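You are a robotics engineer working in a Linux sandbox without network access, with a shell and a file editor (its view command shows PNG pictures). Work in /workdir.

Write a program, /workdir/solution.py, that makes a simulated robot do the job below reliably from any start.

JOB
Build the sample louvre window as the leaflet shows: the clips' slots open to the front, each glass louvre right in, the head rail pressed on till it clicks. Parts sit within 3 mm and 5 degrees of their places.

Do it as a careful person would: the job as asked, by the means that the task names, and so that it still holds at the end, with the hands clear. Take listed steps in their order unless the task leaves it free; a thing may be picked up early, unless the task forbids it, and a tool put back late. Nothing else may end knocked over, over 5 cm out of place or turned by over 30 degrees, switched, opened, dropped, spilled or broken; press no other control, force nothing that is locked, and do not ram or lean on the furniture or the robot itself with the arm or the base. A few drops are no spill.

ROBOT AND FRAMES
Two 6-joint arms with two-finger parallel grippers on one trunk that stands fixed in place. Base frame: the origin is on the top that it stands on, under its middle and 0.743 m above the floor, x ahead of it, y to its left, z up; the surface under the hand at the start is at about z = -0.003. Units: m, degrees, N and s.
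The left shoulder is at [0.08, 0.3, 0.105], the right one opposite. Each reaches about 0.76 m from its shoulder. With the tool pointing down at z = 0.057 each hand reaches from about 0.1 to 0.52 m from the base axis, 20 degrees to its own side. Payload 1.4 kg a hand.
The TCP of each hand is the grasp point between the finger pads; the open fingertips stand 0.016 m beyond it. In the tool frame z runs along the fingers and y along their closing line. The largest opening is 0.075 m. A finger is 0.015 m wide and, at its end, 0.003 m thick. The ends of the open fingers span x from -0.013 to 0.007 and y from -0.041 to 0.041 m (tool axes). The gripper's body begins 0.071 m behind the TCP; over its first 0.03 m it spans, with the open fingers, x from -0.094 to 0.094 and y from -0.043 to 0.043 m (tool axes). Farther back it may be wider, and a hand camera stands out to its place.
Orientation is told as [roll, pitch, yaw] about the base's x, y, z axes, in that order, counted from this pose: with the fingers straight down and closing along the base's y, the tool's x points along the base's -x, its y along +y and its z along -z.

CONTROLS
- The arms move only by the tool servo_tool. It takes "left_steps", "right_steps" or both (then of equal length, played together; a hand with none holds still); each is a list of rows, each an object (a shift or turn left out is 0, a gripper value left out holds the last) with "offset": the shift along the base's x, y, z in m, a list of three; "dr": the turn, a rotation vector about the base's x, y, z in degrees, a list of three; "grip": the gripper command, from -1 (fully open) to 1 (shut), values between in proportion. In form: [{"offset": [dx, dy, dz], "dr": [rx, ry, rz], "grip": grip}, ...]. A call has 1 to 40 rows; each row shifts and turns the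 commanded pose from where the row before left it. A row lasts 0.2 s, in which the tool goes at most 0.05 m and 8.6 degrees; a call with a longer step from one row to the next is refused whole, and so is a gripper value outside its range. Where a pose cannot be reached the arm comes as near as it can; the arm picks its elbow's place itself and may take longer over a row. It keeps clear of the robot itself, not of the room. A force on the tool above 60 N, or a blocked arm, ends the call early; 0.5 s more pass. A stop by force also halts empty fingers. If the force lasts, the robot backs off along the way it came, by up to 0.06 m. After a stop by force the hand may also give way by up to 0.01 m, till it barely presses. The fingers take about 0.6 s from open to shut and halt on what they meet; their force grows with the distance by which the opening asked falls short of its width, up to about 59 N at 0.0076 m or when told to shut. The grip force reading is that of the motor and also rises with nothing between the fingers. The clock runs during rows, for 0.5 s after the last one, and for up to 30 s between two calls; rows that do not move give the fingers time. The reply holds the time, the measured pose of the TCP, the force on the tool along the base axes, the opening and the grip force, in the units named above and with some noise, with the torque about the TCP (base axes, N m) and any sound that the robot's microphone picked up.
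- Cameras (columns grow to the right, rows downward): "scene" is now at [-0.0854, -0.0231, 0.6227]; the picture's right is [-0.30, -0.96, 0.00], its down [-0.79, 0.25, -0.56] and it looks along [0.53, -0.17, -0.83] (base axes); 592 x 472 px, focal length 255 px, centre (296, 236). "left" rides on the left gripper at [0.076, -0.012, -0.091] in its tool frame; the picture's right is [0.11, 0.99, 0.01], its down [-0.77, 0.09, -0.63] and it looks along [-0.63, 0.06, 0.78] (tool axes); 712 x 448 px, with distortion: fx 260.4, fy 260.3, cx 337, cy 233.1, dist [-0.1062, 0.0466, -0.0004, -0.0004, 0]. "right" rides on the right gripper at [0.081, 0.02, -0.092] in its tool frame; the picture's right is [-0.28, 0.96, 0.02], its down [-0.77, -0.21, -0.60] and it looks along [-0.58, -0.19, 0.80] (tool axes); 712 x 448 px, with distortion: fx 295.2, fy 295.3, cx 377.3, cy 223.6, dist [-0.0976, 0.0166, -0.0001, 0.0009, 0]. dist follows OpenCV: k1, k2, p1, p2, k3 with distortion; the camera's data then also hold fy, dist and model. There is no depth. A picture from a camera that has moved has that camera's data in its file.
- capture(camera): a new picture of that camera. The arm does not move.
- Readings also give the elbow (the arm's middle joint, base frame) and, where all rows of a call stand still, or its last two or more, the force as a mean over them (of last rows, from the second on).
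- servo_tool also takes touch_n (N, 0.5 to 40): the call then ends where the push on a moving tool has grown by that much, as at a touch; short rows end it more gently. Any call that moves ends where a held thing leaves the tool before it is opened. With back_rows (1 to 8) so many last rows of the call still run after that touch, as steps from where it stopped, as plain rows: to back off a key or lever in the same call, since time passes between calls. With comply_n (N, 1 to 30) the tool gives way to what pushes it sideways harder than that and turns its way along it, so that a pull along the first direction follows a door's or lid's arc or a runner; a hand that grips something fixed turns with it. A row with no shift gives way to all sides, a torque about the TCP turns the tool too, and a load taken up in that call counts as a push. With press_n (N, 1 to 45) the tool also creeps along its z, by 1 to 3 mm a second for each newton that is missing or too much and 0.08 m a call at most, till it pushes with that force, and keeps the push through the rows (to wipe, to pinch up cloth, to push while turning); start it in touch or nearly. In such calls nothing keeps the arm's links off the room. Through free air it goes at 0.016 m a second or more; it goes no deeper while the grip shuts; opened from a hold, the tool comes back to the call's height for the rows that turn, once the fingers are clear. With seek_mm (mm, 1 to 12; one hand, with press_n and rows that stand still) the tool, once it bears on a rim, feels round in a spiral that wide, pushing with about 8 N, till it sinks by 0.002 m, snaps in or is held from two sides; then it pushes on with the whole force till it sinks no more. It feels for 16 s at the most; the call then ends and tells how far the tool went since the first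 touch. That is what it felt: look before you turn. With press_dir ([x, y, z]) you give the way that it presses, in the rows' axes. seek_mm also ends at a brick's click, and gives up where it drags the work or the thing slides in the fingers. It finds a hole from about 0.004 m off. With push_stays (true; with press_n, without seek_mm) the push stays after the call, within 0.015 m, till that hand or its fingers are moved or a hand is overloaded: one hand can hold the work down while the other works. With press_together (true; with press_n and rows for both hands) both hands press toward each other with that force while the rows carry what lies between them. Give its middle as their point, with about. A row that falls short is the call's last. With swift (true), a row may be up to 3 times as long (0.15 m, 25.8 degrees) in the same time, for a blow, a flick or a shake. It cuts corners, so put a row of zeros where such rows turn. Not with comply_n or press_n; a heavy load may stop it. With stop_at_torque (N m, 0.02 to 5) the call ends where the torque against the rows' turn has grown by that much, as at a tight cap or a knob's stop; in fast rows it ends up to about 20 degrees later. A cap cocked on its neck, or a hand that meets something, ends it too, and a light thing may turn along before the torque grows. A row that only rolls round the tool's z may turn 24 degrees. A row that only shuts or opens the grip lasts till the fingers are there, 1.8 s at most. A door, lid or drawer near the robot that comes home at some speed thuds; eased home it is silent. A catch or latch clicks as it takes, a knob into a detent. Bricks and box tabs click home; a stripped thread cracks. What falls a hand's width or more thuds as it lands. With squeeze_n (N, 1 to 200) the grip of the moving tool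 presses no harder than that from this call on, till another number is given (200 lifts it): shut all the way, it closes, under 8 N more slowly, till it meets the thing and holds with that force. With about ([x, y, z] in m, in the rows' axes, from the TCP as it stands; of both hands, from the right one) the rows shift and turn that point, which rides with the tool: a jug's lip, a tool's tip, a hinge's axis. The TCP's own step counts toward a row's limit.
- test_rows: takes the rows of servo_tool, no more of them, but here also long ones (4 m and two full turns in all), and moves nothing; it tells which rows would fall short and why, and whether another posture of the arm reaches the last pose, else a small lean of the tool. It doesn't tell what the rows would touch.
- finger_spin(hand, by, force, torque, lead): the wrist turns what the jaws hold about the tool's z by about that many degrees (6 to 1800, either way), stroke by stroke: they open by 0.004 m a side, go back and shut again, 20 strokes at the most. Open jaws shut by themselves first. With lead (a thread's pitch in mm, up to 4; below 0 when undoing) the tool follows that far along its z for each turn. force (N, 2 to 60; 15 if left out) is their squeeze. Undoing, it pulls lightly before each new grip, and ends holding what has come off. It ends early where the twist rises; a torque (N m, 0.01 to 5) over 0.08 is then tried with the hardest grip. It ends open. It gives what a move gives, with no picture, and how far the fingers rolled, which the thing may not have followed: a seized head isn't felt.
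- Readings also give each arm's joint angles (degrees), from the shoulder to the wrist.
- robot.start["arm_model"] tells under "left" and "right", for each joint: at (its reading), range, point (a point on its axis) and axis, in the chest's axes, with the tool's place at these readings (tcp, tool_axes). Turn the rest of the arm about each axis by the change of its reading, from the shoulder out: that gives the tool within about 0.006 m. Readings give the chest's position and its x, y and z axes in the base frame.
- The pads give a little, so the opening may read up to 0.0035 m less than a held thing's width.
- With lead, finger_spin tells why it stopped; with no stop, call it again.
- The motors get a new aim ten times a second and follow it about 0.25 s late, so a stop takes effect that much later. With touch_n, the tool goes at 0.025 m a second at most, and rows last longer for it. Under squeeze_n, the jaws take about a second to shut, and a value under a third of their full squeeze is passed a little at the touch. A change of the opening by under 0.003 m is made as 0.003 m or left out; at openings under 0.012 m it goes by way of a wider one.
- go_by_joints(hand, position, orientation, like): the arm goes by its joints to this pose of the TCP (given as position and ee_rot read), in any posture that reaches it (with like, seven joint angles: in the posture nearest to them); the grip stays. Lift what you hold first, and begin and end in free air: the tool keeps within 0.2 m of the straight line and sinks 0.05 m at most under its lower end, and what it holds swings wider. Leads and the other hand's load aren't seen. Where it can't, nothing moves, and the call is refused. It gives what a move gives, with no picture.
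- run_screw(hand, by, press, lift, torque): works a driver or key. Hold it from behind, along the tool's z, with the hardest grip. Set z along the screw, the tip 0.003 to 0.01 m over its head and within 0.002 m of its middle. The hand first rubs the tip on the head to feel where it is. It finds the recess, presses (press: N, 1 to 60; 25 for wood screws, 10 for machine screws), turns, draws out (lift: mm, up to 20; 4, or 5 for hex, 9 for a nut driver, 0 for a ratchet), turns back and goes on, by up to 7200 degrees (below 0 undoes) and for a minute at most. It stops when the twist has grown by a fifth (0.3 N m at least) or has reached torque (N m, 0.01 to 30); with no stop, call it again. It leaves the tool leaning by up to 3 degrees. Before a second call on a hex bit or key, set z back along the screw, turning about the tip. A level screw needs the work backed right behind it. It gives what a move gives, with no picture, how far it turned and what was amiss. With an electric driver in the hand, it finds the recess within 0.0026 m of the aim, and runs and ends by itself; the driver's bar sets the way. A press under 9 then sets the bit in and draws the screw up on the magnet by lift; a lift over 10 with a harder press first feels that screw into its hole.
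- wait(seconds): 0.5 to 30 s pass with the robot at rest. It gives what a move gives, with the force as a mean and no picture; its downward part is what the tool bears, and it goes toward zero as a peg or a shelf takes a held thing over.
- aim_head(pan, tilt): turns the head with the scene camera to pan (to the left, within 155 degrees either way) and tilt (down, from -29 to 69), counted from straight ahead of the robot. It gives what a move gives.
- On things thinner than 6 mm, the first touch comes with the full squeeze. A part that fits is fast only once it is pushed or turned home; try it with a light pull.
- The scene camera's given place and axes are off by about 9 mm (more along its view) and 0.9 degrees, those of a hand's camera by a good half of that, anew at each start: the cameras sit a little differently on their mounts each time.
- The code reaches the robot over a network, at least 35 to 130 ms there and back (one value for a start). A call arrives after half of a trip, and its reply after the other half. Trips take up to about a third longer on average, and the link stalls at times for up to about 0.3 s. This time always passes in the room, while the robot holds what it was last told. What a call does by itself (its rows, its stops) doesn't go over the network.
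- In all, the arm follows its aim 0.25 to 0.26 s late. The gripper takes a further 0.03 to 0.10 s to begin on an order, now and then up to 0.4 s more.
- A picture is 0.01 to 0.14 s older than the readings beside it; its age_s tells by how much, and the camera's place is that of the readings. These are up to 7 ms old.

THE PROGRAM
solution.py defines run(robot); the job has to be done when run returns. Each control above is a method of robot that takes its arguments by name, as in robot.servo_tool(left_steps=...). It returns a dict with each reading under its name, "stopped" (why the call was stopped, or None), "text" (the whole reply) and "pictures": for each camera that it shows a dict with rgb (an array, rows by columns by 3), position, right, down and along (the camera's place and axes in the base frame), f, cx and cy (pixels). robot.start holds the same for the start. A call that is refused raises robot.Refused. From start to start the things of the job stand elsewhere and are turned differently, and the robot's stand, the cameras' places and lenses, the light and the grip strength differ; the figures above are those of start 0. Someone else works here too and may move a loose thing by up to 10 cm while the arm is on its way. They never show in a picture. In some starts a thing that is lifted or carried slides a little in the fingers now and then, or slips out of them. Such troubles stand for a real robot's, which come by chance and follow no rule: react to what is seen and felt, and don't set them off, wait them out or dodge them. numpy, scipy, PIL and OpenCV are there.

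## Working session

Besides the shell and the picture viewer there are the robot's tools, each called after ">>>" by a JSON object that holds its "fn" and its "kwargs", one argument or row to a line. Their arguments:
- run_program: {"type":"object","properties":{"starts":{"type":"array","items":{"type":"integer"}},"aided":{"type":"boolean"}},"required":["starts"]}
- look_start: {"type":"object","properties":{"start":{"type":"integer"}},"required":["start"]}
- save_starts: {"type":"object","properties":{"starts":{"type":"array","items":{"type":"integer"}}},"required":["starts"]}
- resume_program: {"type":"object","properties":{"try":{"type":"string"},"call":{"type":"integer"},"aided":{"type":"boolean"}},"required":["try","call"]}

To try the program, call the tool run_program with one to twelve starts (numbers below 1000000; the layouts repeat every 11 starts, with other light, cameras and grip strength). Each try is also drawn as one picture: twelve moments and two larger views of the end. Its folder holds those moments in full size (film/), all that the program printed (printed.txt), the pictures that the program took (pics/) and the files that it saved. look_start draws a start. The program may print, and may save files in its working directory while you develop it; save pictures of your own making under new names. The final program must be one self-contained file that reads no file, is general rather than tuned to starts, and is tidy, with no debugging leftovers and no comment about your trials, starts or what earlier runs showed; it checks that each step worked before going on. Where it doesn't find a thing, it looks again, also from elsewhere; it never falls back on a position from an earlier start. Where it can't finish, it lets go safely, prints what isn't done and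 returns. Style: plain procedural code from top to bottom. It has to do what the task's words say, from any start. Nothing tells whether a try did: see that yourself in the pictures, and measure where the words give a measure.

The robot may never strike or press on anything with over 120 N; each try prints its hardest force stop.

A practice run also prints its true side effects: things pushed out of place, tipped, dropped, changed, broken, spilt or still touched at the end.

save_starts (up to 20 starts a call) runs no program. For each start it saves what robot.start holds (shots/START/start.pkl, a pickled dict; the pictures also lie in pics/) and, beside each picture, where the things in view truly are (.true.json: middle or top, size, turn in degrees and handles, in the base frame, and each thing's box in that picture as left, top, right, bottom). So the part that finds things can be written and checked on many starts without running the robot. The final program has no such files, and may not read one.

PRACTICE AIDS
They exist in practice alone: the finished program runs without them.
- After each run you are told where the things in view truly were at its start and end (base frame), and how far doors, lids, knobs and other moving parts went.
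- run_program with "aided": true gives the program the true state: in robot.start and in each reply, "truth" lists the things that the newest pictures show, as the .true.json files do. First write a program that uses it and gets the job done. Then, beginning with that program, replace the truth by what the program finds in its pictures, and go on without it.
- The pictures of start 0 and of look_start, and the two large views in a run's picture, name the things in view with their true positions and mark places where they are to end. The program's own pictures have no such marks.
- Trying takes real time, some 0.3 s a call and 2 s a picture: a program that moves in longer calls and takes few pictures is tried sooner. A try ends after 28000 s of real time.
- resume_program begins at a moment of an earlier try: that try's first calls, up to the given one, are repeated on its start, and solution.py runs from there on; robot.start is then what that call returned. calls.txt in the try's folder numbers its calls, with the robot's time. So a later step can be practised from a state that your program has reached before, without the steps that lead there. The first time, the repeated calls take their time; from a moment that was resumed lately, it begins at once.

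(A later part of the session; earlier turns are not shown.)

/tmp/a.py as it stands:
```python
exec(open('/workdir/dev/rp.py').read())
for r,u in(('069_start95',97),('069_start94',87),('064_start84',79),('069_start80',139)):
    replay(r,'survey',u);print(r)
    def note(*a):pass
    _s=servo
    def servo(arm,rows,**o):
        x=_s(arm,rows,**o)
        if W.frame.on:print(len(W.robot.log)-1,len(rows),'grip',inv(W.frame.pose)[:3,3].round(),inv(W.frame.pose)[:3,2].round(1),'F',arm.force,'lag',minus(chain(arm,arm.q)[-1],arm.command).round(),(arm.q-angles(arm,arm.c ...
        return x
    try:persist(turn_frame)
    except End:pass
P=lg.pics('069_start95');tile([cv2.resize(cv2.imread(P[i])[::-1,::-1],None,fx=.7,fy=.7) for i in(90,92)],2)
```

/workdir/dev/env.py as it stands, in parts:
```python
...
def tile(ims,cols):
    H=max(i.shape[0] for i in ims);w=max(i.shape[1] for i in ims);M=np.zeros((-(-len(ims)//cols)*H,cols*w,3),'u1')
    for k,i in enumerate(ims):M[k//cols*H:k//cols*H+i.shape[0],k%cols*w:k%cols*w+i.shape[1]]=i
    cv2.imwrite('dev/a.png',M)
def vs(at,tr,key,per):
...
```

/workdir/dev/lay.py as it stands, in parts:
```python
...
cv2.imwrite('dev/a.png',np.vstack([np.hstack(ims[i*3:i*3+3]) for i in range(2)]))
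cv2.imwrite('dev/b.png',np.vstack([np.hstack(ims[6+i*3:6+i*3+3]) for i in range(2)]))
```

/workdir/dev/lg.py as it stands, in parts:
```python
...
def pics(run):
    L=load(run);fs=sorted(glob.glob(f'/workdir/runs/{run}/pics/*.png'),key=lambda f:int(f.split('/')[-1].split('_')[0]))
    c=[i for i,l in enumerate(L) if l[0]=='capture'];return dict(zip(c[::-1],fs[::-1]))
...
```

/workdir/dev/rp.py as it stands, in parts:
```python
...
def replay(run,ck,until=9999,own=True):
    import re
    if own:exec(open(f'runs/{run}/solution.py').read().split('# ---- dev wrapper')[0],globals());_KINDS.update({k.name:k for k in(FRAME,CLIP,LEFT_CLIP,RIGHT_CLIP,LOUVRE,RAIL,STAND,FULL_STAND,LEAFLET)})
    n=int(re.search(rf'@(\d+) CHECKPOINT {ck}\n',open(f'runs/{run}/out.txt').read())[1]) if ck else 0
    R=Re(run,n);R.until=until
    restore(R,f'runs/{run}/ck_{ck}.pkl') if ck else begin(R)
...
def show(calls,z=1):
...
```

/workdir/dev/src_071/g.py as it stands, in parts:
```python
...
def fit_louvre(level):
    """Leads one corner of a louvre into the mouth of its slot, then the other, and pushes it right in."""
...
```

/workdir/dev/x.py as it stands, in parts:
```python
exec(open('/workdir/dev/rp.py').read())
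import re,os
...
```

View /workdir/runs/071_start102/film.png

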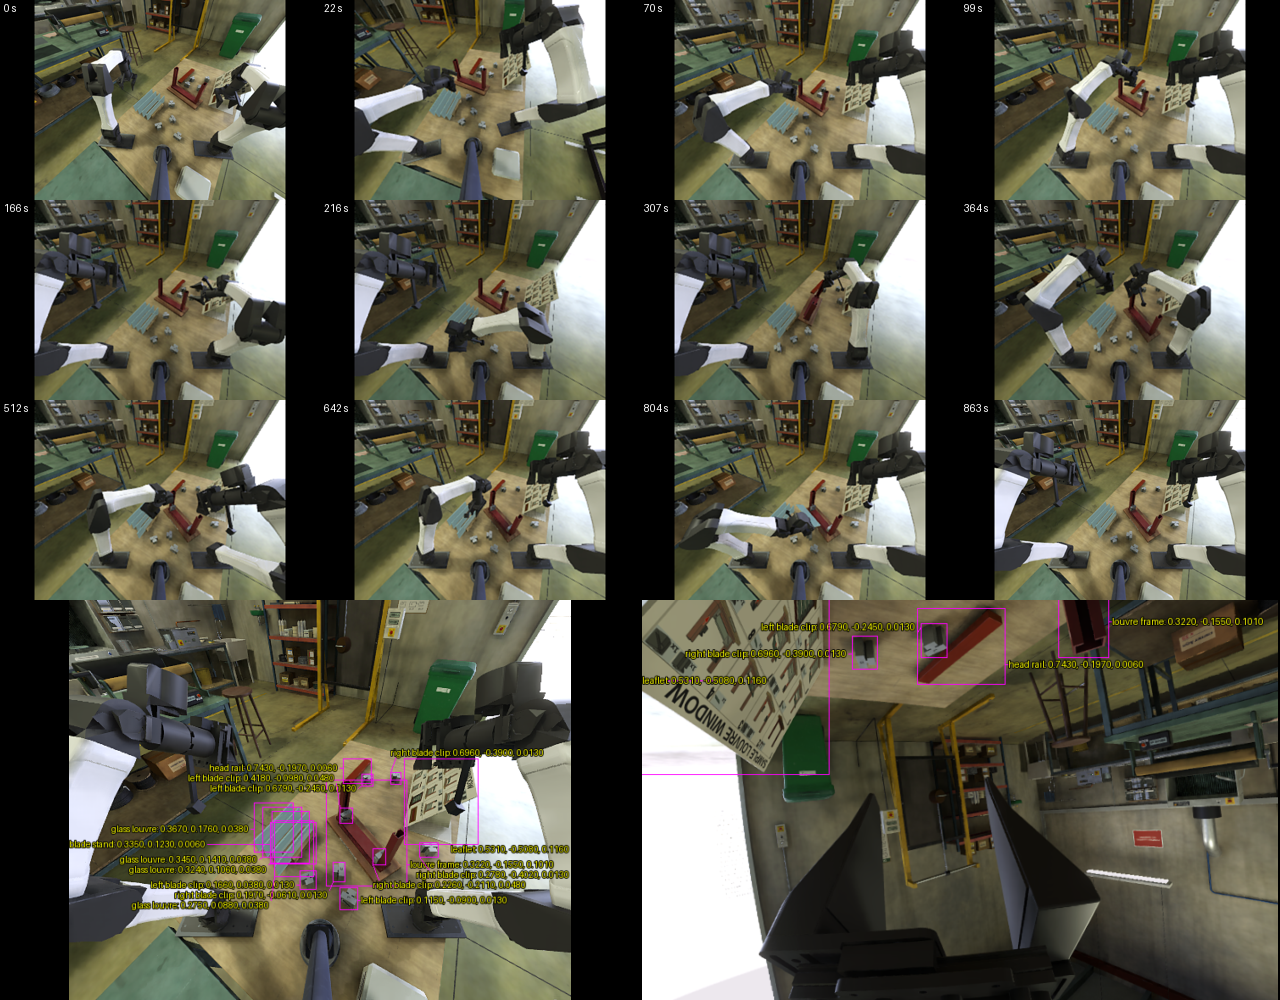

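```bash
cd /workdir && awk '/@22[6-9]|@23[0-9]|@24[0-5]/' runs/071_start102/out.txt | cut -c1-200 | head -70; echo ......; awk '/@3[6-9][0-9]|@4[01][0-9]/' runs/071_start102/out.txt | cut -c1-200 | head -80
```

```text
  @226 CHECKPOINT R0
  @229 search louvre [304.7   72.47  42.12]
  @230 cands [1.]
  @232 cands [0.95 0.77]
  @232 found [335.5  122.9   10.15] [ -0.     0.   149.41]
  @235 search louvre [304.31  70.14  42.4 ]
  @236 cands [0.98]
  @237 cands []
  @239 cands [0.86]
  @241 cands [1.]
  @241 found [312.67  89.77  10.21] [ -0.    -0.   149.04]
  @244 search louvre [281.14  37.2   42.46]
  @245 cands [0.93]
......
  @360 cands [0.77]
  @360 found [ 322.43 -152.97  104.17] [  -0.01   -0.02 -149.1 ]
  @367 picked louvre 6.1000000000000005 [ 0.43 -0.08  0.65  0.17  0.1   0.24]
  @369 grip [-0.34  0.18 -1.88  0.25  0.67 -0.23]
  @377 search frame [ 321.39 -152.33  104.58]
  @378 cands []
  @379 cands [0.75]
  @381 cands [0.76]
  @381 found [ 323.57 -151.89  104.54] [   0.     -0.03 -148.68]
  @391 search frame [ 322.05 -151.93  104.68]
  @392 cands []
  @393 cands [0.84]
  @395 cands [0.74]
  @395 found [ 322.38 -152.7   104.64] [   0.     -0.03 -148.98]
  @409 search louvre [300.78  72.16  42.37]
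  @410 cands [1.02]
  @412 cands [1.05 0.98]
  @412 found [331.24 125.82  10.09] [ -0.    -0.   149.21]
```

```bash
cd /workdir && cat src/c.py
```

```text
# ------------------------------------------------------------------ seeing


def take(arm):
    """A picture from that hand (or, for None, the head), with its edges and colours."""
    name = arm.name if arm else "scene"
    picture = W.robot.capture(camera=name)["pictures"][name]
    lens = np.array([[picture["f"], 0, picture["cx"]],
                     [0, picture.get("fy", picture["f"]), picture["cy"]], [0, 0, 1]])
    rgb = np.ascontiguousarray(picture["rgb"], np.uint8)
    maps = cv2.initUndistortRectifyMap(lens, np.array(picture.get("dist", np.zeros(5))), None, lens,
                                       rgb.shape[1::-1], cv2.CV_32FC1)
    rgb = cv2.remap(rgb, *maps, cv2.INTER_CUBIC, borderMode=cv2.BORDER_REPLICATE)
    shot = SimpleNamespace(arm=arm, at=read_camera(picture), lens=lens, last=np.array(rgb.shape[1::-1]) - 1,
                           tone=cv2.GaussianBlur(np.sqrt(rgb + np.float32(8)), (0, 0), 0.6))
    if arm:
        moved(arm, shot.at @ inv(arm.mount))

    soft = cv2.GaussianBlur(shot.tone, (0, 0), 0.6)
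    gx, gy = cv2.Sobel(soft, -1, 1, 0), cv2.Sobel(soft, -1, 0, 1)
    angle = np.arctan2(2 * (gx * gy).sum(2), (gx * gx - gy * gy).sum(2)) / 2
    strength = np.sqrt((gx * gx + gy * gy).sum(2)) * 125
    faint = float(np.clip(1.6 * np.median(strength), 130, 260))
    edges = cv2.Canny(np.int16(strength * np.cos(angle)), np.int16(strength * np.sin(angle)),
                      faint, 1.7 * faint, L2gradient=True) > 0
    shot.faint = faint / 1000
    shot.to_edge = np.array([
        cv2.distanceTransform(np.uint8(~edges | (abs(np.sin(angle - a)) > 0.28)), cv2.DIST_L2, 3)
        for a in np.arange(12) * np.pi / 12])

    r, g, b = 2 * np.log(soft).transpose(2, 0, 1)
    hue = np.dstack([r - g, g - b])
    hue -= np.median(lookup(shot, hue, bare_table(shot)), 0)
    table = np.clip(2 - norm(hue * (10, 6), axis=2), 0, 1)
    grey = np.clip(np.minimum(0.45 - abs(r - b), 0.3 - abs(r - g + 0.03)) / 0.15, 0, 1)
    ink = cv2.morphologyEx(g, cv2.MORPH_BLACKHAT, np.ones((25, 25)))
    shot.ink = cv2.GaussianBlur(np.clip(ink / 0.4, 0, 1), (0, 0), 2.5)
    shot.colours = {"grey": (grey * (1 - table / 2), table)}
    for colour, level in (("red", np.clip(hue[..., 0] - 0.25, r - g - 0.6, r - g - 0.3) / 0.25),
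                          ("cyan", ((g + b) / 2 - r + 0.02) / 0.1)):
        shot.colours[colour] = np.clip(level, 0, 1), 1 - np.clip(level, 0, 1)
    return shot


def on_table(shot, step, height):
    """A grid of pixels, the points that they see at this height, and which of these are covered."""
    lens, at = camera(shot), grid(*(range(0, last + 1, step) for last in shot.last))
    rays = np.insert(at, 2, 1, 1) @ (lens[:3, :3] @ inv(shot.lens)).T
    points = lens[:3, 3] + rays * (lens[2, 3] - height) / np.maximum(-rays[:, 2:], 0.01)
    return at, points, covered(points, lens[:3, 3])


def bare_table(shot):
    """Pixels that should show the table between the robot and the work."""
    at, points, hidden = on_table(shot, 10, 0)
    bare = (abs(points[:, 0] - 320) < 300) & (abs(points @ (0.5, 1, 0)) < 230) & ~hidden
    return at[bare] if bare.any() else at


def camera(shot, x=None):
    x = W.x if x is None else x
    at, i = (tool(shot.arm, x) @ shot.arm.mount, shot.arm.bracket) if shot.arm else (shot.at, W.head)
    return at @ pose(x[..., i[:3]], x[..., i[3:]])


def relative(shot, thing, x):
    """Pose of a thing before the camera, as if it had its nominal size."""
    m = inv(camera(shot, x)) @ place(thing, x)
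    m[..., :3, 3] /= np.exp(x[..., thing.size, None])
    return m


def pixels(shot, points):
    return points[..., :2] / np.maximum(points[..., 2:], 1) * np.diag(shot.lens)[:2] + shot.lens[:2, 2]


def outline(shot, m, kind, which):
    """Pixels of a model's edge points, and the edges' normals there."""
    at = pixels(shot, apply(m, kind.points[which]))
    along = pixels(shot, apply(m, kind.points[which] + 0.1 * kind.directions[which])) - at
    return at, along[..., ::-1] * (1, -1) / (norm(along, axis=-1, keepdims=True) + 1e-9)


def lookup(shot, image, at, *layer):
    u, v = np.moveaxis(np.clip(at + 0.5, 0, shot.last).astype(int), -1, 0)
    return image[(*layer, v, u)]


def in_picture(shot, at):
    return ((at > 3) & (at < shot.last - 3)).all(-1)


def nearness(shot, at, normals, reach):
    """1 on an edge that runs the same way, falling to 0 at so many pixels from it."""
    layer = np.round(np.arctan2(normals[..., 1], normals[..., 0]) * 12 / np.pi).astype(int) % 12
    near = np.maximum(1 - lookup(shot, shot.to_edge, at, layer) / reach, 0)
    return np.where(in_picture(shot, at), near, 0.2)


def covered(points, eye, but=(), arms=None):
    """Which points lie behind the arms, the head's pole or things other than these."""
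    hidden = behind_balls(POLE[:-3, :3], POLE[:-3, 3] - 8, points, eye)
    for arm in W.arms if arms is None else arms:
        centres, radii = balls(arm, arm.q)
        hidden |= behind_balls(centres, radii + (0 if but and but[0].on is arm else 3), points, eye)
    for thing in W.things:
        if not among(thing, but):
            back, s, boxes = inv(place(thing)), size(thing), thing.kind.boxes if thing.on else thing.kind.hull
            hidden |= behind_boxes(boxes, apply(back, points) / s, apply(back, eye) / s)
    return hidden


def in_view(shot, thing, m):
    """Indices of the edge points that the picture should show, some 3 pixels apart."""
    kind, lens = thing.kind, camera(shot)
    at = pixels(shot, apply(m, kind.points))
    i = np.flatnonzero(in_picture(shot, at) & (apply(m, kind.points)[:, 2] > 25))
    i = i[~behind_boxes(kind.boxes, kind.points[i], inv(m)[:3, 3])]
    i = i[np.unique(np.c_[at[i] // 3, kind.directions[i]], axis=0, return_index=True)[1]]
    return i[~covered(apply(lens, apply(m, kind.points[i]) * size(thing)), lens[:3, 3], [thing])]


def edge_offsets(shot, at, normals, reach):
    """Offset and strength of the best edge along each normal, to a fraction of a pixel."""
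    steps = np.arange(-reach - 1, reach + 1.1, 0.5)
    across = at[:, None] + steps[:, None] * normals[:, None]
    profile = sum(cv2.remap(shot.tone, np.float32(across + side * normals[:, None, ::-1] * (1, -1)), None,
                            cv2.INTER_CUBIC, borderMode=cv2.BORDER_REPLICATE) for side in (-1.3, 0, 1.3)) / 3
    slope = norm(profile[:, 2:] - profile[:, :-2], axis=2)
    steps, a, b, c = steps[2:-2], slope[:, :-2], slope[:, 1:-1], slope[:, 2:]
    merit = ((b >= a) & (b > c) & (b > shot.faint)) * np.minimum(b, 0.8) * np.exp(-0.85 * (steps / reach) ** 2)
    best = np.arange(len(at)), merit.argmax(1)
    a, b, c = a[best], b[best], c[best]
    return steps[best[1]] + (a - c) / 4 / np.minimum(a - 2 * b + c, -1e-6), b * (merit[best] > 0)


def rough_fit(shot, kind, m, cov, which):
    """Searches the poses that the uncertainty allows for the one nearest to the edges."""
    which = W.random.permutation(which)[:200]
    at, normals = outline(shot, m, kind, which)
    root, tries = np.linalg.cholesky(cov), W.random.normal(size=(2000, 6))
    spread = np.median(norm(outline(shot, plus(m, tries[:30] @ root.T), kind, which)[0] - at, axis=2))
    if spread < 1.5:
        return m
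    tries = tries[:int(200 * spread)]
    for reach in np.geomspace(np.clip(spread, 3, 12), 2, int(np.clip(spread, 5, 12))):
        at = pixels(shot, apply(plus(m, tries @ root.T), kind.points[which]))
        merit = nearness(shot, at, normals, reach).mean(1) - 0.002 * (tries ** 2).sum(1)
        best = tries[np.argsort(-merit)[:30]]
        scatter = W.random.normal(size=(390, 30)) @ (best - best.mean(0)) / 10
        tries = np.r_[best[:5], np.tile(best, (13, 1)) + scatter]
    return plus(m, root @ best[0])


def fit(shot, thing, expected, cov):
    """Lays a thing's edges on the picture. None if too little of it is in view."""
    kind, which = thing.kind, in_view(shot, thing, expected)
    if len(which) < 25:
        return None
    m = rough_fit(shot, kind, expected, cov, which)
    which = in_view(shot, thing, m)
    if len(which) < 25:
        return None
    noise = (0.13 + (0.25 * shot.lens[0, 0] / norm(apply(m, kind.middle))) ** 2) * max(1, len(which) / 60) ** 0.75
    for reach in (3, 2, 2, 1.5):
        at, normals = outline(shot, m, kind, which)
        offsets, strength = edge_offsets(shot, at, normals, reach)
        nudged = pixels(shot, apply(plus(m, np.eye(6) / 100), kind.points[which]))
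        slopes, step = ((nudged - at) * normals).sum(2) * 100, np.zeros(6)
        for _ in range(4):
            miss = offsets - step @ slopes
            weights = np.minimum(strength / 0.6, 1) ** 2 / (1 + (miss * 4 / reach) ** 2) / noise
            information = slopes * weights @ slopes.T
            step = np.linalg.solve(information + inv(cov),
                                   slopes @ (weights * offsets) - inv(cov) @ minus(m, expected))
        m = plus(m, step)
    miss = offsets - step @ slopes
    hits = (strength > 0) * np.exp(-(miss / 0.7) ** 2)
    ends = hits[kind.directions[which, 0] == 0]  # the long edges alone would also match a shifted thing
    return SimpleNamespace(pose=m, information=information, pull=slopes @ (weights * miss), count=len(which),
                           match=min(hits.mean(), 0.1 + 1.2 * ends.mean() if len(ends) > 9 else 1))


def linearised(shot, thing, x):
    m = relative(shot, thing, x)
    return m, minus(relative(shot, thing, x + np.eye(len(x)) / 1000), m).T * 1000


MODEL_ERROR = np.diag(np.square([0.15, 0.15, 0.3, 0.1, 0.1, 0.1]))


def expect(shot, thing):
    """A thing's pose before the camera, its uncertainty, and how it hangs on the unknowns."""
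    expected, slopes = linearised(shot, thing, W.x)
    return expected, slopes @ W.cov @ slopes.T + 4 * MODEL_ERROR, slopes


def observe(shot, thing, sigmas=None):
    """Corrects the estimate by one thing in a picture, allowing for a move of that size.

    True if the thing is there, False if it isn't, None if its place is out of view.
    """
    expected, cov, slopes = expect(shot, thing)
    found = fit(shot, thing, expected, cov)
    if found is None:
        return None
    if sigmas is not None:
        shifts = slopes[:, thing.index] * sigmas
        other = fit(shot, thing, expected, cov + shifts @ shifts.T)
        found = other if other and other.match > found.match + 0.1 else found
    surprise = minus(found.pose, expected)
    surprise = surprise @ inv(cov) @ surprise
    trace(shot, thing, found, surprise)  # dev
    tracked = surprise <= 15 and sigmas is not None and thing is not W.frame
    if found.match < (0.38 if tracked else 0.45) or (surprise > 25 and sigmas is None):
        return False
    if surprise > 15 and sigmas is not None:
        doubt(thing, sigmas)

    soften = inv(np.eye(6) + found.information @ MODEL_ERROR)
    information, x = soften @ found.information, W.x
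    for _ in range(3):
        m, slopes = linearised(shot, thing, x)
        gain = W.cov @ slopes.T @ inv(np.eye(6) + information @ slopes @ W.cov @ slopes.T)
        x = W.x + gain @ (soften @ found.pull + information @ (minus(found.pose, m) + slopes @ (x - W.x)))
    cov = W.cov - gain @ information @ slopes @ W.cov
    W.x, W.cov = x, (cov + cov.T) / 2
    return True


def resting(kind, spots, yaws, face=np.eye(4), scale=None):
    """Poses of a thing that lies on the table, turned onto that face."""
    low = apply(face, kind.points)[:, 2].min() * (scale or size())
    return place(None) @ spin(Z, yaws, np.insert(np.asarray(spots, float), 2, -low, -1)) @ face


def tint(shot, kind, face, scale, tries):
    """How well the colours on and round a thing fit, for each try (x, y, yaw)."""
    m = inv(camera(shot)) @ spin(Z, tries[:, 2], tries * (1, 1, 0))
    core = apply(resting(kind, (0, 0), 0, face, scale), kind.core * scale)
    on, beside = (lookup(shot, colour, pixels(shot, apply(m, points))).mean(1)
                  for colour, points in zip(shot.colours[kind.colour], (core, kind.halo * scale)))
    return on * (0.3 + 0.7 * beside)


def likeness(shot, kind, face, scale, tries, reach):
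    """How well edges and colours fit, for each try (x, y, yaw)."""
    m = inv(camera(shot)) @ resting(kind, tries[:, :2], tries[:, 2], face, scale)
    m[:, :3, 3] /= scale
    which = np.linspace(0, len(kind.points) - 1, 150).astype(int)
    eyes = inv(m)[:, :3, 3]
    _, first, group = np.unique(np.round(eyes / norm(eyes, axis=1)[:, None] * 5) @ (1, 11, 121),
                                return_index=True, return_inverse=True)
    shown = np.array([~behind_boxes(kind.boxes, kind.points[which], eye) for eye in eyes[first]])[group]
    edges = (nearness(shot, *outline(shot, m, kind, which), reach) * shown).sum(1) / (shown.sum(1) + 1)
    return edges * np.sqrt(tint(shot, kind, face, scale, tries))


def find(shot, kind, face=np.eye(4), most=2, spot=0 * X, reach=np.inf):
    """The likeliest poses of things of this kind on the free table round a spot, with their likeness."""
    scale, lens = size(), camera(shot)
    step, turn, period = kind.spacing
    height = apply(resting(kind, (0, 0), 0, face, scale), kind.core[0] * scale)[2]
    points = grid(range(0, 860, step), range(-800, 360, step), height)
    at = pixels(shot, apply(inv(lens), points))
    points = points[in_picture(shot, at) & (lookup(shot, shot.colours[kind.colour][0], at) > 0.4)]
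    points = points[(norm(points - spot, axis=1) < reach) & (box_distance(PLATES, points) > 8)]
    points = points[room(points, 0) > 8]
    points = points[~covered(points, lens[:3, 3])]
    if not len(points):
        return []
    yaws = np.arange(0, period, turn)
    tries = points[:, None] - apply(spin(Z, yaws) @ face, kind.core[0] * scale)
    tries[..., 2] = yaws
    tries, results, what = tries.reshape(-1, 3), [], (shot, kind, face, scale)
    merit = np.concatenate([tint(*what, part) for part in np.array_split(tries, 10)])
    tries = tries[np.argsort(-merit)[:3000 * most]]
    merit = np.concatenate([likeness(*what, part, 4) for part in np.array_split(tries, most)])
    while len(tries) and len(results) < most:
        best = tries[merit.argmax()]
        far = norm(tries[:, :2] - best[:2], axis=1) > 34
        tries, merit = tries[far], merit[far]
        for width in (1, 0.5, 0.25):
            near = best + np.r_[[(0, 0, 0)], W.random.normal(size=(150, 3)) * (step, step, turn) * width]
            rates = likeness(*what, near, 2.5)
            best = near[rates.argmax()]
        results.append((rates.max(), resting(kind, best[:2], best[2], face, scale)))
    return sorted(results, key=lambda result: -result[0])
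```

```bash
cd /workdir && sed -n 1,135p src/f.py; sed -n 238,262p src/f.py; sed -n 378,402p src/f.py; cat dev/rp.py
```

```text
# ------------------------------------------------------------------ picking and placing


def width_across(thing, grip):
    """Width of a thing between the fingers."""
    body = grid(*thing.kind.hull[-1].reshape(3, 2))
    return np.ptp(body @ grip[:3, 1]) * size()


def opening_for(thing, grip):
    return min(75, width_across(thing, grip) + 22)


def scaled(m):
    m = np.array(m)
    m[..., :3, 3] *= size()
    return m


def before(arm, m, distance=45):
    """Where the tool stands before it goes in to grip; high up, the wrist has to lean outward."""
    m = pose(Z * distance / 2) @ m @ pose(-Z * distance * 0.7)
    for _ in range(distance // 15):
        q = solve(arm, m)
        lean = np.clip(q[..., 3:4] - 82, 0, 8) * -0.8
        m = plus(m, np.concatenate([0 * q[..., :3], apply(spin(Z, q[..., 0]), Y) * lean], -1))
    return m


def untried(arm, poses):
    """Which of these tool poses are unlike all at which a grip has failed."""
    return np.all([abs(solve(arm, poses) - q).max(1) > 7 for q in arm.failed], 0)


def ease(arm, thing, at, grips):
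    """Free space for each grip on a thing at that pose; below zero if it can't be had."""
    poses = at @ grips
    gap = np.full(len(poses), -1.0)
    i = np.flatnonzero((poses[:, 2, 2] < -0.4) & among(held(arm), (None, thing)))
    for back in (0, 45):
        i = i[leeway(solve(arm, before(arm, poses[i], back))) > 3] if len(i) else i
    gap[i] = 20
    for back in (0, 22, 45):
        if len(i):
            free = clearance(arm, solve(arm, before(arm, poses[i], back)), opening_for(thing, grips[0]), [thing])
            gap[i] = np.minimum(gap[i], free - 2)
            i = i[gap[i] > 0]
    return np.where(untried(arm, poses), gap, -1)


def check(arm, *things, sigmas=None):
    """Takes a picture with that hand and says whether all these things are where they should be."""
    shot = take(arm)
    return all([observe(shot, t, SLIP if is_arm(t.on) else loose(4, 3) if sigmas is None else sigmas)
                for t in things])


SLIP = np.array([3, 0.5, 3, 1, 6, 1])


def holds(arm, thing):
    return abs(arm.width - width_across(thing, inv(thing.pose))) < 4


def above(arm, m):
    """Where the tool takes a thing that it lifts: straight up, if it can."""
    return pose(Z * 40) @ m if leeway(solve(arm, pose(Z * 40) @ m)) > 3 else before(arm, m)


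def approach(arm, thing, grip, opening):
    """Takes the empty hand to a grip. False if there is no way or the thing isn't there."""
    set_opening(arm, opening)
    if not travel(arm, solve(arm, before(arm, place(thing) @ grip))):
        return False
    if not check(arm, thing):
        search(thing)
        return False
    target = place(thing) @ grip
    glide(arm, before(arm, target, 22), target, step=12)
    settle(arm, target, 2.5, 2)
    if norm(minus(target, tool(arm))) < 9:
        return True
    print("short", minus(target, tool(arm)))  # dev
    arm.failed.append(solve(arm, target))
    glide(arm, before(arm, target), step=12)
    return False


def pick(arm, thing, grip):
    """Grips a thing and lifts it. False, with the hand empty, if that fails."""
    if not approach(arm, thing, grip, opening_for(thing, grip)):
        return False
    target, thing.home = place(thing) @ grip, (thing.on, inv(place(thing.on)) @ place(thing))
    set_opening(arm, 0)
    put(thing, arm, target @ inv(grip), (1.5, 1.5, 1.5, 1, 1.5, 1))
    thing.pose[1, 3] = inv(grip)[1, 3]
    note("picked", thing.kind.name, arm.width, minus(target, tool(arm)))  # dev
    if holds(arm, thing) and thing is not W.frame:
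        glide(arm, above(arm, target), step=10)
    if holds(arm, thing) and check(arm, thing):
        note("grip", minus(inv(tool(arm)) @ place(thing), inv(grip)))  # dev
        return True
    arm.failed.append(solve(arm, target))
    if holds(arm, thing):
        glide(arm, target, step=12)
    let_go(arm, thing, target @ inv(grip))
    return False


def carrying(arm, at):
    """The tool pose that brings what the hand holds to this pose."""
    return at @ inv(place(held(arm))) @ tool(arm)


def let_go(arm, thing, at):
    """Opens the hand on a thing that rests at that pose, backs off and sees where it is."""
    set_opening(arm, opening_for(thing, inv(thing.pose)))
    put(thing, thing.home[0], at, loose(3, 3))
    glide(arm, before(arm, tool(arm), 22), before(arm, tool(arm)), step=15)
    if not check(arm, thing, sigmas=loose(8, 10)):
        search(thing)


def set_down(arm, at):
    thing = held(arm)
    if not travel(arm, solve(arm, above(arm, carrying(arm, at)))):
        raise Trouble("no way to set down the " + thing.kind.name)
    check(arm, thing)
    glide(arm, pose(Z * 3) @ carrying(arm, at), step=12)
    settle(arm, carrying(arm, at), 1.5, 1)
    let_go(arm, thing, at)


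        return True
    return False


def fetch(things):
    """Gets one of the things into the right hand with one of its final grips."""
    finals = final_grips(things[0].kind)
    for _ in range(12):
        if held(W.right):
            return held(W.right)
        gaps = np.array([ease(W.right, thing, place(thing), finals) for thing in things])
        if gaps.max() > 0:
            i, j = np.unravel_index(gaps.argmax(), gaps.shape)
            pick(W.right, things[i], finals[j])
        else:
            things.sort(key=lambda t: norm(middle(t) - W.right.shoulder))
            if not any(map(shift, things)) and not any(map(rake, things)):
                break
    W.fallen.append(things[0])
    raise Trouble("can't get hold of a " + things[0].kind.name)


# ------------------------------------------------------------------ taking a louvre or the head rail




def take_louvre():
    """Gets a louvre into the left hand: first one that has fallen, else the next from the stand."""
    arm, grips = W.left, scaled(LOUVRE.grips)
    for _ in range(8):
        louvre = held(arm) or held(W.right)
        if louvre and louvre.on is arm and by_middle(inv(place(louvre)) @ tool(arm)):
            return louvre
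        if louvre:
            edges = scaled(spin(Y, 90, 62 * X)) @ grips if louvre.on is arm else grips
            hand_over(louvre, np.r_[edges, spin(Y, 180) @ edges])
            continue
        fallen = [t for t in spare(LOUVRE) if t.on is None]
        louvres = fallen or sorted(spare(LOUVRE), key=lambda t: middle(t)[1])
        gaps = np.array([ease(arm, t, place(t), grips) for t in louvres])
        i, j = np.unravel_index(np.minimum(gaps, 5).argmax(), gaps.shape)
        if gaps.max() > 0:
            pick(arm, louvres[i], grips[j])
        elif fallen:
            scoop(fallen[0])
    raise Trouble("can't get hold of a louvre")


def rail_ends(rolls, back, sides=(-1, 1)):
# replay(run, ck): continue a run offline from a checkpoint, with that run's own code (own=True) or the present one
exec(open('/workdir/dev/env.py').read())
sys.path.insert(0,'/workdir/dev');import lg
class Re:
    fake=1;Refused=KeyError
    def __init__(s,run,n):s.all=lg.load(run);s.P=lg.pics(run);s.log=s.all[:n+1];s.start=s.all[0][2]
    def __getattr__(s,name):
        def f(**k):
            i=len(s.log)
            if i>=len(s.all) or i>s.until:raise End
            n,kk,r=s.all[i];assert n==name and kk.get('camera')==k.get('camera') and ('left_steps' in k)==('left_steps' in kk),(i,n,name);s.log.append(s.all[i])
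            return {'pictures':{k['camera']:dict(r['pictures'][k['camera']],rgb=cv2.imread(s.P[i])[:,:,::-1].copy())}} if n=='capture' else r
        return f
def replay(run,ck,until=9999,own=True):
    import re
    if own:exec(open(f'runs/{run}/solution.py').read().split('# ---- dev wrapper')[0],globals());_KINDS.update({k.name:k for k in(FRAME,CLIP,LEFT_CLIP,RIGHT_CLIP,LOUVRE,RAIL,STAND,FULL_STAND,LEAFLET)})
    n=int(re.search(rf'@(\d+) CHECKPOINT {ck}\n',open(f'runs/{run}/out.txt').read())[1]) if ck else 0
    R=Re(run,n);R.until=until
    restore(R,f'runs/{run}/ck_{ck}.pkl') if ck else begin(R)
def goto(i):
    "follow the log's readings up to call i and take that picture"
    R=W.robot
    while len(R.log)<i:
        n,k,r=R.all[len(R.log)];R.log.append(0)
        if n!='capture':
            for a in W.arms:moved(a,read_tool(r,a.name));a.width=r[a.name+'_width']*1e3
    return take(getattr(W,R.all[i][1]['camera'],None))
def resumed(run,ck,until=9999,own=True):
    "replay a resumed run; ck = path of the checkpoint it began from"
    if own:exec(open(f'runs/{run}/solution.py').read().split('# ---- dev wrapper')[0],globals());_KINDS.update({k.name:k for k in(FRAME,CLIP,LEFT_CLIP,RIGHT_CLIP,LOUVRE,RAIL,STAND,FULL_STAND,LEAFLET)})
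    R=Re(run,0);R.until=until;restore(R,'runs/'+ck)
def show(calls,z=1):
    "draw the fit in observe() at these calls"
    ims={}
    def trace(shot,t,f,su):
        i=len(W.robot.log)-1
        if i in calls:
            im=ims.setdefault(i,draw(shot,z,[]))
            for u in outline(shot,f.pose,t.kind,in_view(shot,t,f.pose))[0]:cv2.circle(im,tuple(np.round((u+.5)*z-.5).astype(int).tolist()),1,(0,255,255),-1)
    globals()['trace']=trace;return ims
def dump(name):
    "save the present state as /workdir/ck_<name>.pkl"
    import re
    w=open('/workdir/dev/wrap.py').read();g=globals();old=g['checkpoint']
    exec(re.search(r'^def checkpoint.*\n(?: .*\n)*',w,re.M)[0],g);g['checkpoint'](name);g['checkpoint']=old
```

```bash
cd /workdir && grep -n "" runs/071_start102/out.txt | sed -n '/@226 CHECK/,/@247/p' | cut -c1-170 | head -70; echo ....;  sed -n '/@360 found/,$p' runs/071_start102/out.txt | cut -c1-170 | head -80
```

```text
263:  @226 CHECKPOINT R0
264:   #229 l louvre171 m0.27 n163 s4
265:  @229 search louvre [304.7   72.47  42.12]
266:   #230 l frame80 m0.56 n357 s2
267:  @230 cands [1.]
268:   #230 l stand86 m0.89 n31 s14
269:   #232 l frame80 m0.80 n46 s8
270:  @232 cands [0.95 0.77]
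271:   #232 l stand86 m0.88 n43 s3
272:  @232 found [335.5  122.9   10.15] [ -0.     0.   149.41]
273:   #235 l louvre171 m0.13 n165 s3
274:  @235 search louvre [304.31  70.14  42.4 ]
275:   #236 l frame80 m0.58 n365 s1
276:  @236 cands [0.98]
277:   #236 l stand86 m0.36 n36 s4
278:   #237 r frame80 m0.69 n400 s3
279:  @237 cands []
280:  @239 cands [0.86]
281:   #239 l stand86 m0.88 n55 s16
282:   #241 l frame80 m0.55 n90 s4
283:  @241 cands [1.]
284:   #241 l stand86 m0.69 n47 s4
285:  @241 found [312.67  89.77  10.21] [ -0.    -0.   149.04]
286:   #244 l louvre171 m0.10 n77 s3
287:  @244 search louvre [281.14  37.2   42.46]
288:   #245 l frame80 m0.53 n389 s1
289:  @245 cands [0.93]
290:   #245 l stand86 m0.86 n79 s17
291:   #247 l frame80 m0.79 n33 s5
292:  @247 cands [1.]
....
  @360 found [ 322.43 -152.97  104.17] [  -0.01   -0.02 -149.1 ]
   #365 l louvre171 m0.71 n132 s1
  @367 picked louvre 6.1000000000000005 [ 0.43 -0.08  0.65  0.17  0.1   0.24]
   #369 l louvre171 m0.79 n105 s1
  @369 grip [-0.34  0.18 -1.88  0.25  0.67 -0.23]
   #373 l frame80 m0.67 n305 s9
   #373 l louvre171 m0.80 n103 s1
   #374 r frame80 m0.65 n671 s1
   #374 r louvre171 m0.16 n184 s2
Trying again: the louvre or the frame is out of place
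   #376 l louvre171 m0.82 n104 s1
  @377 search frame [ 321.39 -152.33  104.58]
  @378 cands []
  @379 cands [0.75]
   #379 r frame80 m0.63 n691 s4
  @381 cands [0.76]
   #381 l frame80 m0.58 n955 s2
  @381 found [ 323.57 -151.89  104.54] [   0.     -0.03 -148.68]
   #387 l frame80 m0.72 n249 s5
   #387 l louvre171 m0.76 n105 s2
   #388 r frame80 m0.70 n684 s1
   #388 r louvre171 m0.20 n229 s16
Trying again: the louvre or the frame is out of place
   #390 l louvre171 m0.77 n104 s1
  @391 search frame [ 322.05 -151.93  104.68]
  @392 cands []
  @393 cands [0.84]
   #393 r frame80 m0.69 n686 s0
  @395 cands [0.74]
   #395 l frame80 m0.57 n931 s2
  @395 found [ 322.38 -152.7   104.64] [   0.     -0.03 -148.98]
   #401 l frame80 m0.72 n251 s3
   #401 l louvre171 m0.76 n104 s1
   #402 r frame80 m0.69 n1011 s3
   #402 r louvre171 m0.21 n203 s16
The window is not finished: the louvre or the frame is out of place. Parts found but not fitted: ['head rail', 'left clip', 'left clip', 'right clip', 'right clip', 'left
   #404 l louvre171 m0.75 n104 s2
   #409 l louvre171 m0.15 n165 s0
  @409 search louvre [300.78  72.16  42.37]
   #410 l frame80 m0.58 n349 s1
  @410 cands [1.02]
   #410 l stand86 m0.93 n33 s0
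   #412 l frame80 m0.67 n53 s2
  @412 cands [1.05 0.98]
   #412 l stand86 m0.83 n78 s3
  @412 found [331.24 125.82  10.09] [ -0.    -0.   149.21]
cpu 126 real 894 calls 415
```

```bash
cd /workdir && sed -n 228,371p src/e.py; sed -n 98,190p src/a.py
```

```text
def open_side(thing):
    """Whence a thing is seen best: from above, and the frame also from its broad side."""
    across = place(thing)[:3, 1]
    return Z + across * np.sign(across[1]) * (thing is W.frame)


def views_round(thing):
    """Pictures of a thing's last place, of its surroundings and then of the whole table."""
    height, distance, cone = (90, 400, 35) if thing is W.frame else (20, 250, 60)
    near = middle(thing) * (1, 1, 0) + grid((0, -90, 90), (0, -90, 90), height)
    yield from map(take, W.arms)
    for i, point in enumerate(np.r_[near, grid((300, 500, 120, 680), (-350, -150, 50, -500, 200), height)]):
        if i == (0 if thing is W.frame else 2):
            for arm in W.arms:
                rest(arm)
            yield take(None)
        arm = W.left if point[1] > 50 or thing is W.frame else W.right
        yield look(arm, point, distance, open_side(thing), cone, thing, 60)


def close_look(thing, distance, side=Z, cone=50):
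    """A picture of a thing by the nearer hand, or else the other one, or None."""
    at, across = middle(thing), place(thing)[:3, 0] * (thing.kind.radius > 60)
    shots = (look(arm, at, distance, side, cone, thing, 60, across) for arm in W.arms[::1 if at[1] > 50 else -1])
    return next(filter(None, shots), None)


def turn_letter_out(clip, shot):
    """Settles by its letter, or else its slot, which way round a clip lies. False if it is not that clip."""
    lead, looks = 0, 0
    for side in np.array([Z, -Z, X, Z + Y, -Z - Y, X]) @ place(clip)[:3, :3].T:
        for sign in (1, -1) if shot and observe(shot, clip, loose(3, 3)) else ():
            if read_letter(shot, clip):
                return read_letter(shot, clip) is clip.kind
            fitted = fit(shot, clip, *expect(shot, clip)[:2])
            lead += sign * ((fitted.match if fitted else 0.5) + max(letter_fits(shot, clip)) / 3)
            clip.pose, looks = clip.pose @ spin(X, 180), looks + (sign > 0)
        note("lead", lead)  # dev
        if abs(lead) > 0.25:
            break
        shot = close_look(clip, 190, side * (1, 1, 0) + Z, 35 + 25 * abs(side[2]))
    clip.pose = clip.pose @ spin(X, 180 * (lead < 0))
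    return abs(lead) > 0.25 or looks > 1


def unsure(thing, at):
    """Uncertainty of a thing just found at this pose; a small one may lean on what it touches."""
    leans = len(thing.kind.faces) > 1 and room(apply(at, thing.kind.points * size()), 0, [thing]).min() < 4
    return (5, 5, 3, 5, 5, 4) if leans else loose(5, 4)


def make_out(shot, thing, last, reach):
    """Puts a lost thing where it fits this picture best, within that reach. False if it fits nowhere."""
    kind, witness, spot, merits = thing.kind, thing, middle(thing), []
    if thing is W.stand:
        kind, witness = loaded_stand([t.pose[1, 3] / size() for t in whole(thing)[1:]]), whole(thing)[1]
    if thing is not W.frame:
        observe(shot, W.frame)
    least, count, match = (0.08, 150, 0.5) if thing is W.frame else (0.25, 40, 0.55)  # louvres hide much of the frame
    put(thing, None, pose(-1000 * Z), loose(4, 4))
    for rate, at in [f for face in kind.faces for f in find(shot, kind, face, 3, spot, reach) if f[0] > least]:
        if len(kind.faces) == 1 and at[:3, 0] @ last[:3, 0] < 0:
            at = at @ spin(Z, 180)
        put(thing, None, at, unsure(thing, at))
        fitted = fit(shot, witness, *expect(shot, witness)[:2])
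        if fitted and fitted.count > count and fitted.match > match:
            merits.append((fitted.match + rate / 3 + 0.04 * at[2, 2], at))
    note("cands", np.round([m[0] for m in merits], 2))  # dev
    at = max(merits, key=lambda merit: merit[0])[1] if merits else last
    put(thing, None, at, unsure(thing, at))
    return bool(merits) and observe(shot, thing)


def stray_glass(shot):
    """How well each pixel would lie on, and how badly beside, a louvre that is not yet accounted for."""
    glass, known = shot.colours["cyan"][0], np.ones(shot.last[::-1] + 1, np.uint8)
    at, _, hidden = on_table(shot, 4, 32)
    known[2:-2, 2:-2] = 0
    known[tuple(at[hidden].astype(int).T[::-1])] = 1
    known = cv2.dilate(known, np.ones((7, 7)))
    return [cv2.GaussianBlur(np.where(known, level, glass), (0, 0), 2) for level in (0.35, 0)]


def search_louvre(louvre):
    """Finds a fallen louvre: back where it was taken, or, however it lies, by its colour from several sides."""
    last, spot, views = place(louvre), middle(louvre) * (1, 1, 0) + 40 * Z, []
    core = grid(range(-92, 93, 23), 0, (-29, 0, 29)) * size()
    halo = np.r_[grid(range(-90, 91, 45), 0, (-44, 44)), grid((-106, 106), 0, (-25, 0, 25))] * size()

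    def lying(tries):
        return place(None) @ spin(Z, tries[:, 5], tries[:, :3]) @ spin(Y, tries[:, 4]) @ spin(X, tries[:, 3])

    def merit(tries):
        return np.mean([lookup(shot, image, pixels(shot, apply(inv(lens) @ lying(tries), points))).mean(1) * weight
                        for shot, lens, images in views
                        for image, points, weight in zip(images, (core, halo), (2, -1))], 0) * (tries[:, 0] > 50)

    def lies_at(at, shot, side):
        put(louvre, None, at, (4, 4, 4, 4, 4, 2))
        shot = observe(shot, louvre) and (close_look(louvre, 230, side, 30) or close_look(louvre, 280, side, 60))
        return shot and observe(shot, louvre)

    for turn in range(0, 1700, 100):
        put(louvre, None, pose(-1000 * Z), loose(4, 4))
        side = apply(spin(Z, turn), (0.5, 0, 1))
        shots = ((cone < 30 or rest(other_arm(arm))) and look(arm, spot, 300, side, cone, W.stand)
                 for cone in (22, 40) for arm in W.arms)
        shot, places = next(filter(None, shots), None), [place(louvre.home[0]) @ louvre.home[1]]
        if shot is None:
            continue
        observe(shot, W.frame)
        views.append((shot, camera(shot), stray_glass(shot)))
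        if len(views) > 2:
            tries = W.random.uniform((-160, -160, 0, 0, -12, 0), (160, 160, 80, 180, 12, 180), (40000, 6))
            tries[:, :2] += spot[:2]
            rate, best = climb(merit, tries, (8, 8, 6, 8, 3, 5))
            note("glass", round(rate, 2), best)  # dev
            if rate > 0.5:
                places, spot = [lying(best[None])[0], *places], best[:3] * (1, 1, 0) + 40 * Z
        if any(lies_at(at, shot, apply(spin(Z, 150), side)) for at in places):
            note("found", middle(louvre), place(louvre)[2, :3])  # dev
            return
    put(louvre, None, last, loose(4, 4))
    raise Lost("a fallen louvre is not to be found")


def search(thing):
    """Finds a thing again that isn't where it was thought to be."""
    note("search", thing.kind.name, middle(thing))  # dev
    thing = W.stand if thing.on is W.stand else thing
    if thing.kind is LOUVRE:
        return search_louvre(thing)
    last, radius = place(thing), thing.kind.radius
    for i, shot in enumerate(views_round(thing)):
        if shot and make_out(shot, thing, last, radius + (110 if i < 7 else 1000)):
            shot = close_look(thing, 170 + radius, open_side(thing), 35 if thing is W.frame else 65)
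            if shot and make_out(shot, thing, last, radius + 10) and (
                    not hasattr(thing.kind, "letter") or turn_letter_out(thing, shot)):
                note("found", middle(thing), turn_of(place(thing)))  # dev
                return
        put(thing, None, last, loose(4, 4))
    raise Lost("the " + thing.kind.name + " is not to be found")


def mirrored(*boxes):
    return list(boxes) + [(-b[1], -b[0]) + b[2:] for b in boxes]


def model(name, boxes, step, lines=(), weight=0, **more):
    """A union of boxes, with points and directions along its edges and further lines."""
    boxes, points, directions = np.array(boxes, float), [], []
    edges = [(np.array(a, float), np.array(b, float), False)
             for line in lines for a, b in zip(line, line[1:])]
    for box in boxes:
        corners = itertools.combinations(grid(*box.reshape(3, 2)), 2)
        edges += [(a, b, True) for a, b in corners if (a != b).sum() == 1]
    for a, b, of_box in edges:
        count, direction = max(1, int(norm(b - a) / step)), (b - a) / norm(b - a)
        p = a + np.outer((np.arange(count) + 0.5) / count, b - a)
        if of_box:
            around = grid((-0.2, 0.2), (-0.2, 0.2)) @ [np.roll(direction, 1), np.roll(direction, 2)]
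            p = p[sum(box_distance(boxes, p + d) < 0 for d in around) % 2 == 1]
        points += list(p)
        directions += [direction] * len(p)
    low, high = boxes[:, ::2].min(0), boxes[:, 1::2].max(0)
    hull = np.array(more.pop("hull", [np.c_[low, high].ravel()]), float)
    return SimpleNamespace(name=name, weight=weight, boxes=boxes, hull=hull, points=np.array(points),
                           directions=np.array(directions), corners=grid(*np.c_[low, high]),
                           middle=(low + high) / 2, radius=norm(high - low) / 2, **more)


def grips_round(point, turn, backs):
    """Tool poses that close along the turned y axis through a point, from all sides."""
    return np.array([pose(point, turn) @ spin(Y, angle) @ spin(Z, flip, (0, 0, -back))
                     for back in backs for flip in (0, 180) for angle in range(0, 360, 10)])


def clip_model(name, side, letter):
    """x runs from the foot to the slotted face; the slot opens toward side * y."""
    boxes = [(-17, -3, -12, 12, -20, 20), (-3, 0.4, -4.5, 4.5, -20, 20), (0.4, 17, -22, 22, -20, 20)]
    slot = [[(17, side * y, z) for y, z in
             ((22, 16.8), (18, 12.2), (-15.8, -11.6), (-12, -17.1), (19.3, 4.8), (22, 4.8))]]
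    grips = [grips_round(point, turn, [back]) for back in (8, 17, 24)
             for point, turn in (((8, 0, 0), 0 * Z), ((0, 0, 0), 90 * Z), ((5, 0, 0), 90 * X))]
    faces = np.r_[spin(Y, [0, 90, -90, 180]), spin(X, [90, -90]) @ spin(Z, [30, -30])]  # on a side, it tips back
    return model(name, boxes, 1.5, slot if side else (), side=side, letter=letter, colour="grey",
                 core=grid((-10, 8), (-8, 8), (-10, 15)), spacing=(3, 10, 360),
                 halo=apply(spin(Z, np.arange(0, 360, 30)), (50, 0, 10)), grips=np.concatenate(grips),
                 faces=faces)


JAMB_X, JAMB_TOP, SILL_TOP, CLIP_X, CLIP_HEIGHT, SLOT_SLOPE = 113, 202, 32, 103, 40, 35

# The frame's front, marked by the nose of the sill, is its -y.
FRAME = model(
    "frame",
    [(-145, 145, -55, 55, 0, 16), (-125, 125, -22, 22, 16, 32), (-100, 100, -30, -22, 17, 24)]
    + mirrored((120.5, 122.9, -12.5, 12.5, 32, 202), (103.1, 122.9, -14.9, -12.5, 32, 202),
               (103.1, 122.9, 12.5, 14.9, 32, 202), (103.1, 105.5, 5, 12.5, 32, 202),
               (103.1, 105.5, -12.5, -5, 32, 202)),
    3, hull=[(-145, 145, -55, 55, 0, 16), (-125, 125, -30, 22, 16, 32)]
    + mirrored((103, 123, -15, 15, 32, 202)), colour="red", spacing=(6, 4, 360), faces=spin(X, [0]),
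    halo=grid((-150, 150), (-45, 45), (50, 120, 190)),
    core=np.r_[grid((-113, 113), 0, (130, 70, 100, 160, 190)), grid((0, -70, 70), (-19, 19), 28)])
CLIP = clip_model("clip", 0, None)
LEFT_CLIP = clip_model("left clip", -1, [(6.3, 4), (6.3, -2.9), (11.2, -2.9)])
RIGHT_CLIP = clip_model("right clip", 1, [(11, 3.3), (11, -3.3), (7, -3.3), (6, -1.8), (7, 0.2), (11, 0.2),
                                          (7.8, 0.2), (5.9, 3.2)])
LOUVRE = model("louvre", [(-97.7, 97.7, -3, 3, -35, 35)], 2, weight=2.3,
               grips=np.array([spin(Y, 180 + tilt, (0, 0, 27)) @ spin(Z, flip)
                               for tilt in (0, 8, -8, 16, -16) for flip in (0, 180)]))
RAIL = model("head rail", [(-125, 125, -18, 18, 0, 15.5)] + mirrored((107, 119, -11.5, 11.5, -10, 0)),
             2, weight=1.4, colour="red", spacing=(5, 4, 180), hull=[(-125, 125, -18, 18, z, 15.5) for z in (-10, 0)],
             halo=np.r_[grid((-90, 0, 90), (-40, 40), 20), grid((-145, 145), (-9, 0, 9), 20)],
             core=grid((0, -60, 60, -115, 115), (-9, 9), 12), faces=spin(X, [0, 51.5, -51.5, 90, -90, 180]),
             grips=np.concatenate([grips_round((x, 0, 8), 0 * Z, (6, 14)) for x in (0, -45, 45, -90, 90)]))
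STAND_SLOTS = (-57, -19, 19, 57)
STAND = model("stand", [(-65, 65, -74, 74, 0, 26)], 3, faces=spin(X, [0]))
# The leaflet is a board that leans back, printed with a title and four by three panels.
LEAFLET = model("leaflet", [(-210, 210, 0, 2, 0, 305)], 6,
                hull=[(-212, 212, -2, 60, 0, 307), (-212, 212, 0, 165, 0, 130)])
LEAFLET_INK = np.array([(-198, 158, -1, 1, 275, 297), (103, 195, -1, 1, 25, 62)]
                       + [(x - 30, x + 30, -1, 1, z, z + 60) for x in (-152, -51, 50) for z in (12, 100, 189)]
                       + [(121, 181, -1, 1, z, z + 60) for z in (100, 189)], float)


def loaded_stand(slots):
    slots = sorted(slots, key=abs)
    return model("stand with louvres", [*STAND.boxes, *[(-97.7, 97.7, y - 3, y + 3, 8, 78) for y in slots]],
                 3, colour="cyan", spacing=(5, 4, 180 if len(slots) == 4 else 360), faces=spin(X, [0]),
                 core=grid((0, -88, 88), slots, (68, 35)),
                 halo=np.r_[grid((-120, 120), slots, 50), grid((-60, 0, 60), (-95, 95), 50)])


FULL_STAND = loaded_stand(STAND_SLOTS)
```

```bash
cd /workdir && cat > dev/x1.py <<'E'
exec(open('/workdir/dev/rp.py').read())
replay('071_start102','R0',until=236)
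ims=show({229,235},2)
try: fit_louvre(0)
except End: pass
P=lg.pics('071_start102')
raw=[cv2.resize(cv2.imread(P[i]),None,fx=1,fy=1) for i in (229,365,374,388)]
cv2.imwrite('dev/a.png',np.vstack([np.hstack(raw[:2]),np.hstack(raw[2:])]))
cv2.imwrite('dev/b.png',ims[229])
E
python dev/x1.py 2>&1 | tail -20; cat dev/env.py
```

```text
  @229 search louvre [304.7   72.47  42.12]
  @230 cands [1.]
  @232 cands [0.95 0.77]
  @232 found [335.5  122.9   10.15] [ -0.     0.   149.41]
  @235 search louvre [304.31  70.14  42.4 ]
  @236 cands [0.98]
import json,time,sys
exec(open('dev/fake.py').read())
for _f in sorted(glob.glob('src/*.py')):exec(compile(open(_f).read(),_f,'exec'))
np.set_printoptions(precision=2,suppress=True,linewidth=170)
def trace(*a):pass
def truth(s):
    D={}
    for f in glob.glob(f'shots/{s}/pics/*.true.json'):
        for t in json.load(open(f))['things']: D[(t['name'],tuple(t['centre']))]=t
    return list(D.values())
def loadpic(f):
    c=json.load(open(f[:-4]+'.json'));c['rgb']=cv2.imread(f)[:,:,::-1].copy();return c
def draw(shot,z=1,things=None,gamma=.8):
    im=cv2.resize((np.clip((shot.tone[:,:,::-1]**2-8)/255,0,1)**gamma*255).astype('u1'),None,fx=z,fy=z,interpolation=cv2.INTER_CUBIC)
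    for t in W.things if things is None else things:
        m=relative(shot,t,W.x)
        for u in outline(shot,m,t.kind,in_view(shot,t,m))[0]:cv2.circle(im,tuple(np.round((u+.5)*z-.5).astype(int).tolist()),0 if z<3 else 1,(0,255,255),-1)
    return im
def tile(ims,cols):
    H=max(i.shape[0] for i in ims);w=max(i.shape[1] for i in ims);M=np.zeros((-(-len(ims)//cols)*H,cols*w,3),'u1')
    for k,i in enumerate(ims):M[k//cols*H:k//cols*H+i.shape[0],k%cols*w:k%cols*w+i.shape[1]]=i
    cv2.imwrite('dev/a.png',M)
def vs(at,tr,key,per):
    t=min([t for t in tr if key in t['name']],key=lambda t:norm(np.array(t['centre'][:2])*1e3-at[:2,3]))
    return round(norm(np.array(t['centre'][:2])*1e3-at[:2,3])),round((yaw_of(at)-t['yaw']-180*('right' in t['name'])+per/2)%per-per/2)
_w=open('dev/wrap.py').read();import pickle as _pk;exec(_w[_w.index('def note'):])
def checkpoint(n):pass
def loosen():
    "replay that only follows the log's pictures"
    def skip(until):
        R=W.robot
        while len(R.log)<len(R.all) and R.all[len(R.log)][0] not in until:
            r=R.all[len(R.log)][2];R.log.append(0)
            for each in W.arms:moved(each,read_tool(r,each.name));each.width=r[each.name+'_width']*1e3
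        if len(R.log)>=len(R.all):raise End
    def look(arm,*a,**k):
        skip(['capture']);n=W.robot.all[len(W.robot.log)][1]['camera'];return take(getattr(W,n,None))
    globals().update(look=look,rest=lambda a:0,raise_arms=lambda:skip(['aim_head']))
class Pic:
    fake=1;log=[0]
    def capture(s,camera):return {'pictures':{camera:loadpic(s.f)}}
def pic(f):
    W.robot.f=glob.glob(f)[0];n=W.robot.f[:-4].split('_')[-1];return take(getattr(W,n,None))
def crop(shot,thing,z,r,things=None,at=None):
    u=((pixels(shot,apply(relative(shot,thing,W.x),thing.kind.middle if at is None else at))+.5)*z).astype(int)
    return cv2.getRectSubPix(draw(shot,z,things,.6),(2*r,2*r),(int(u[0]),int(u[1])))
```

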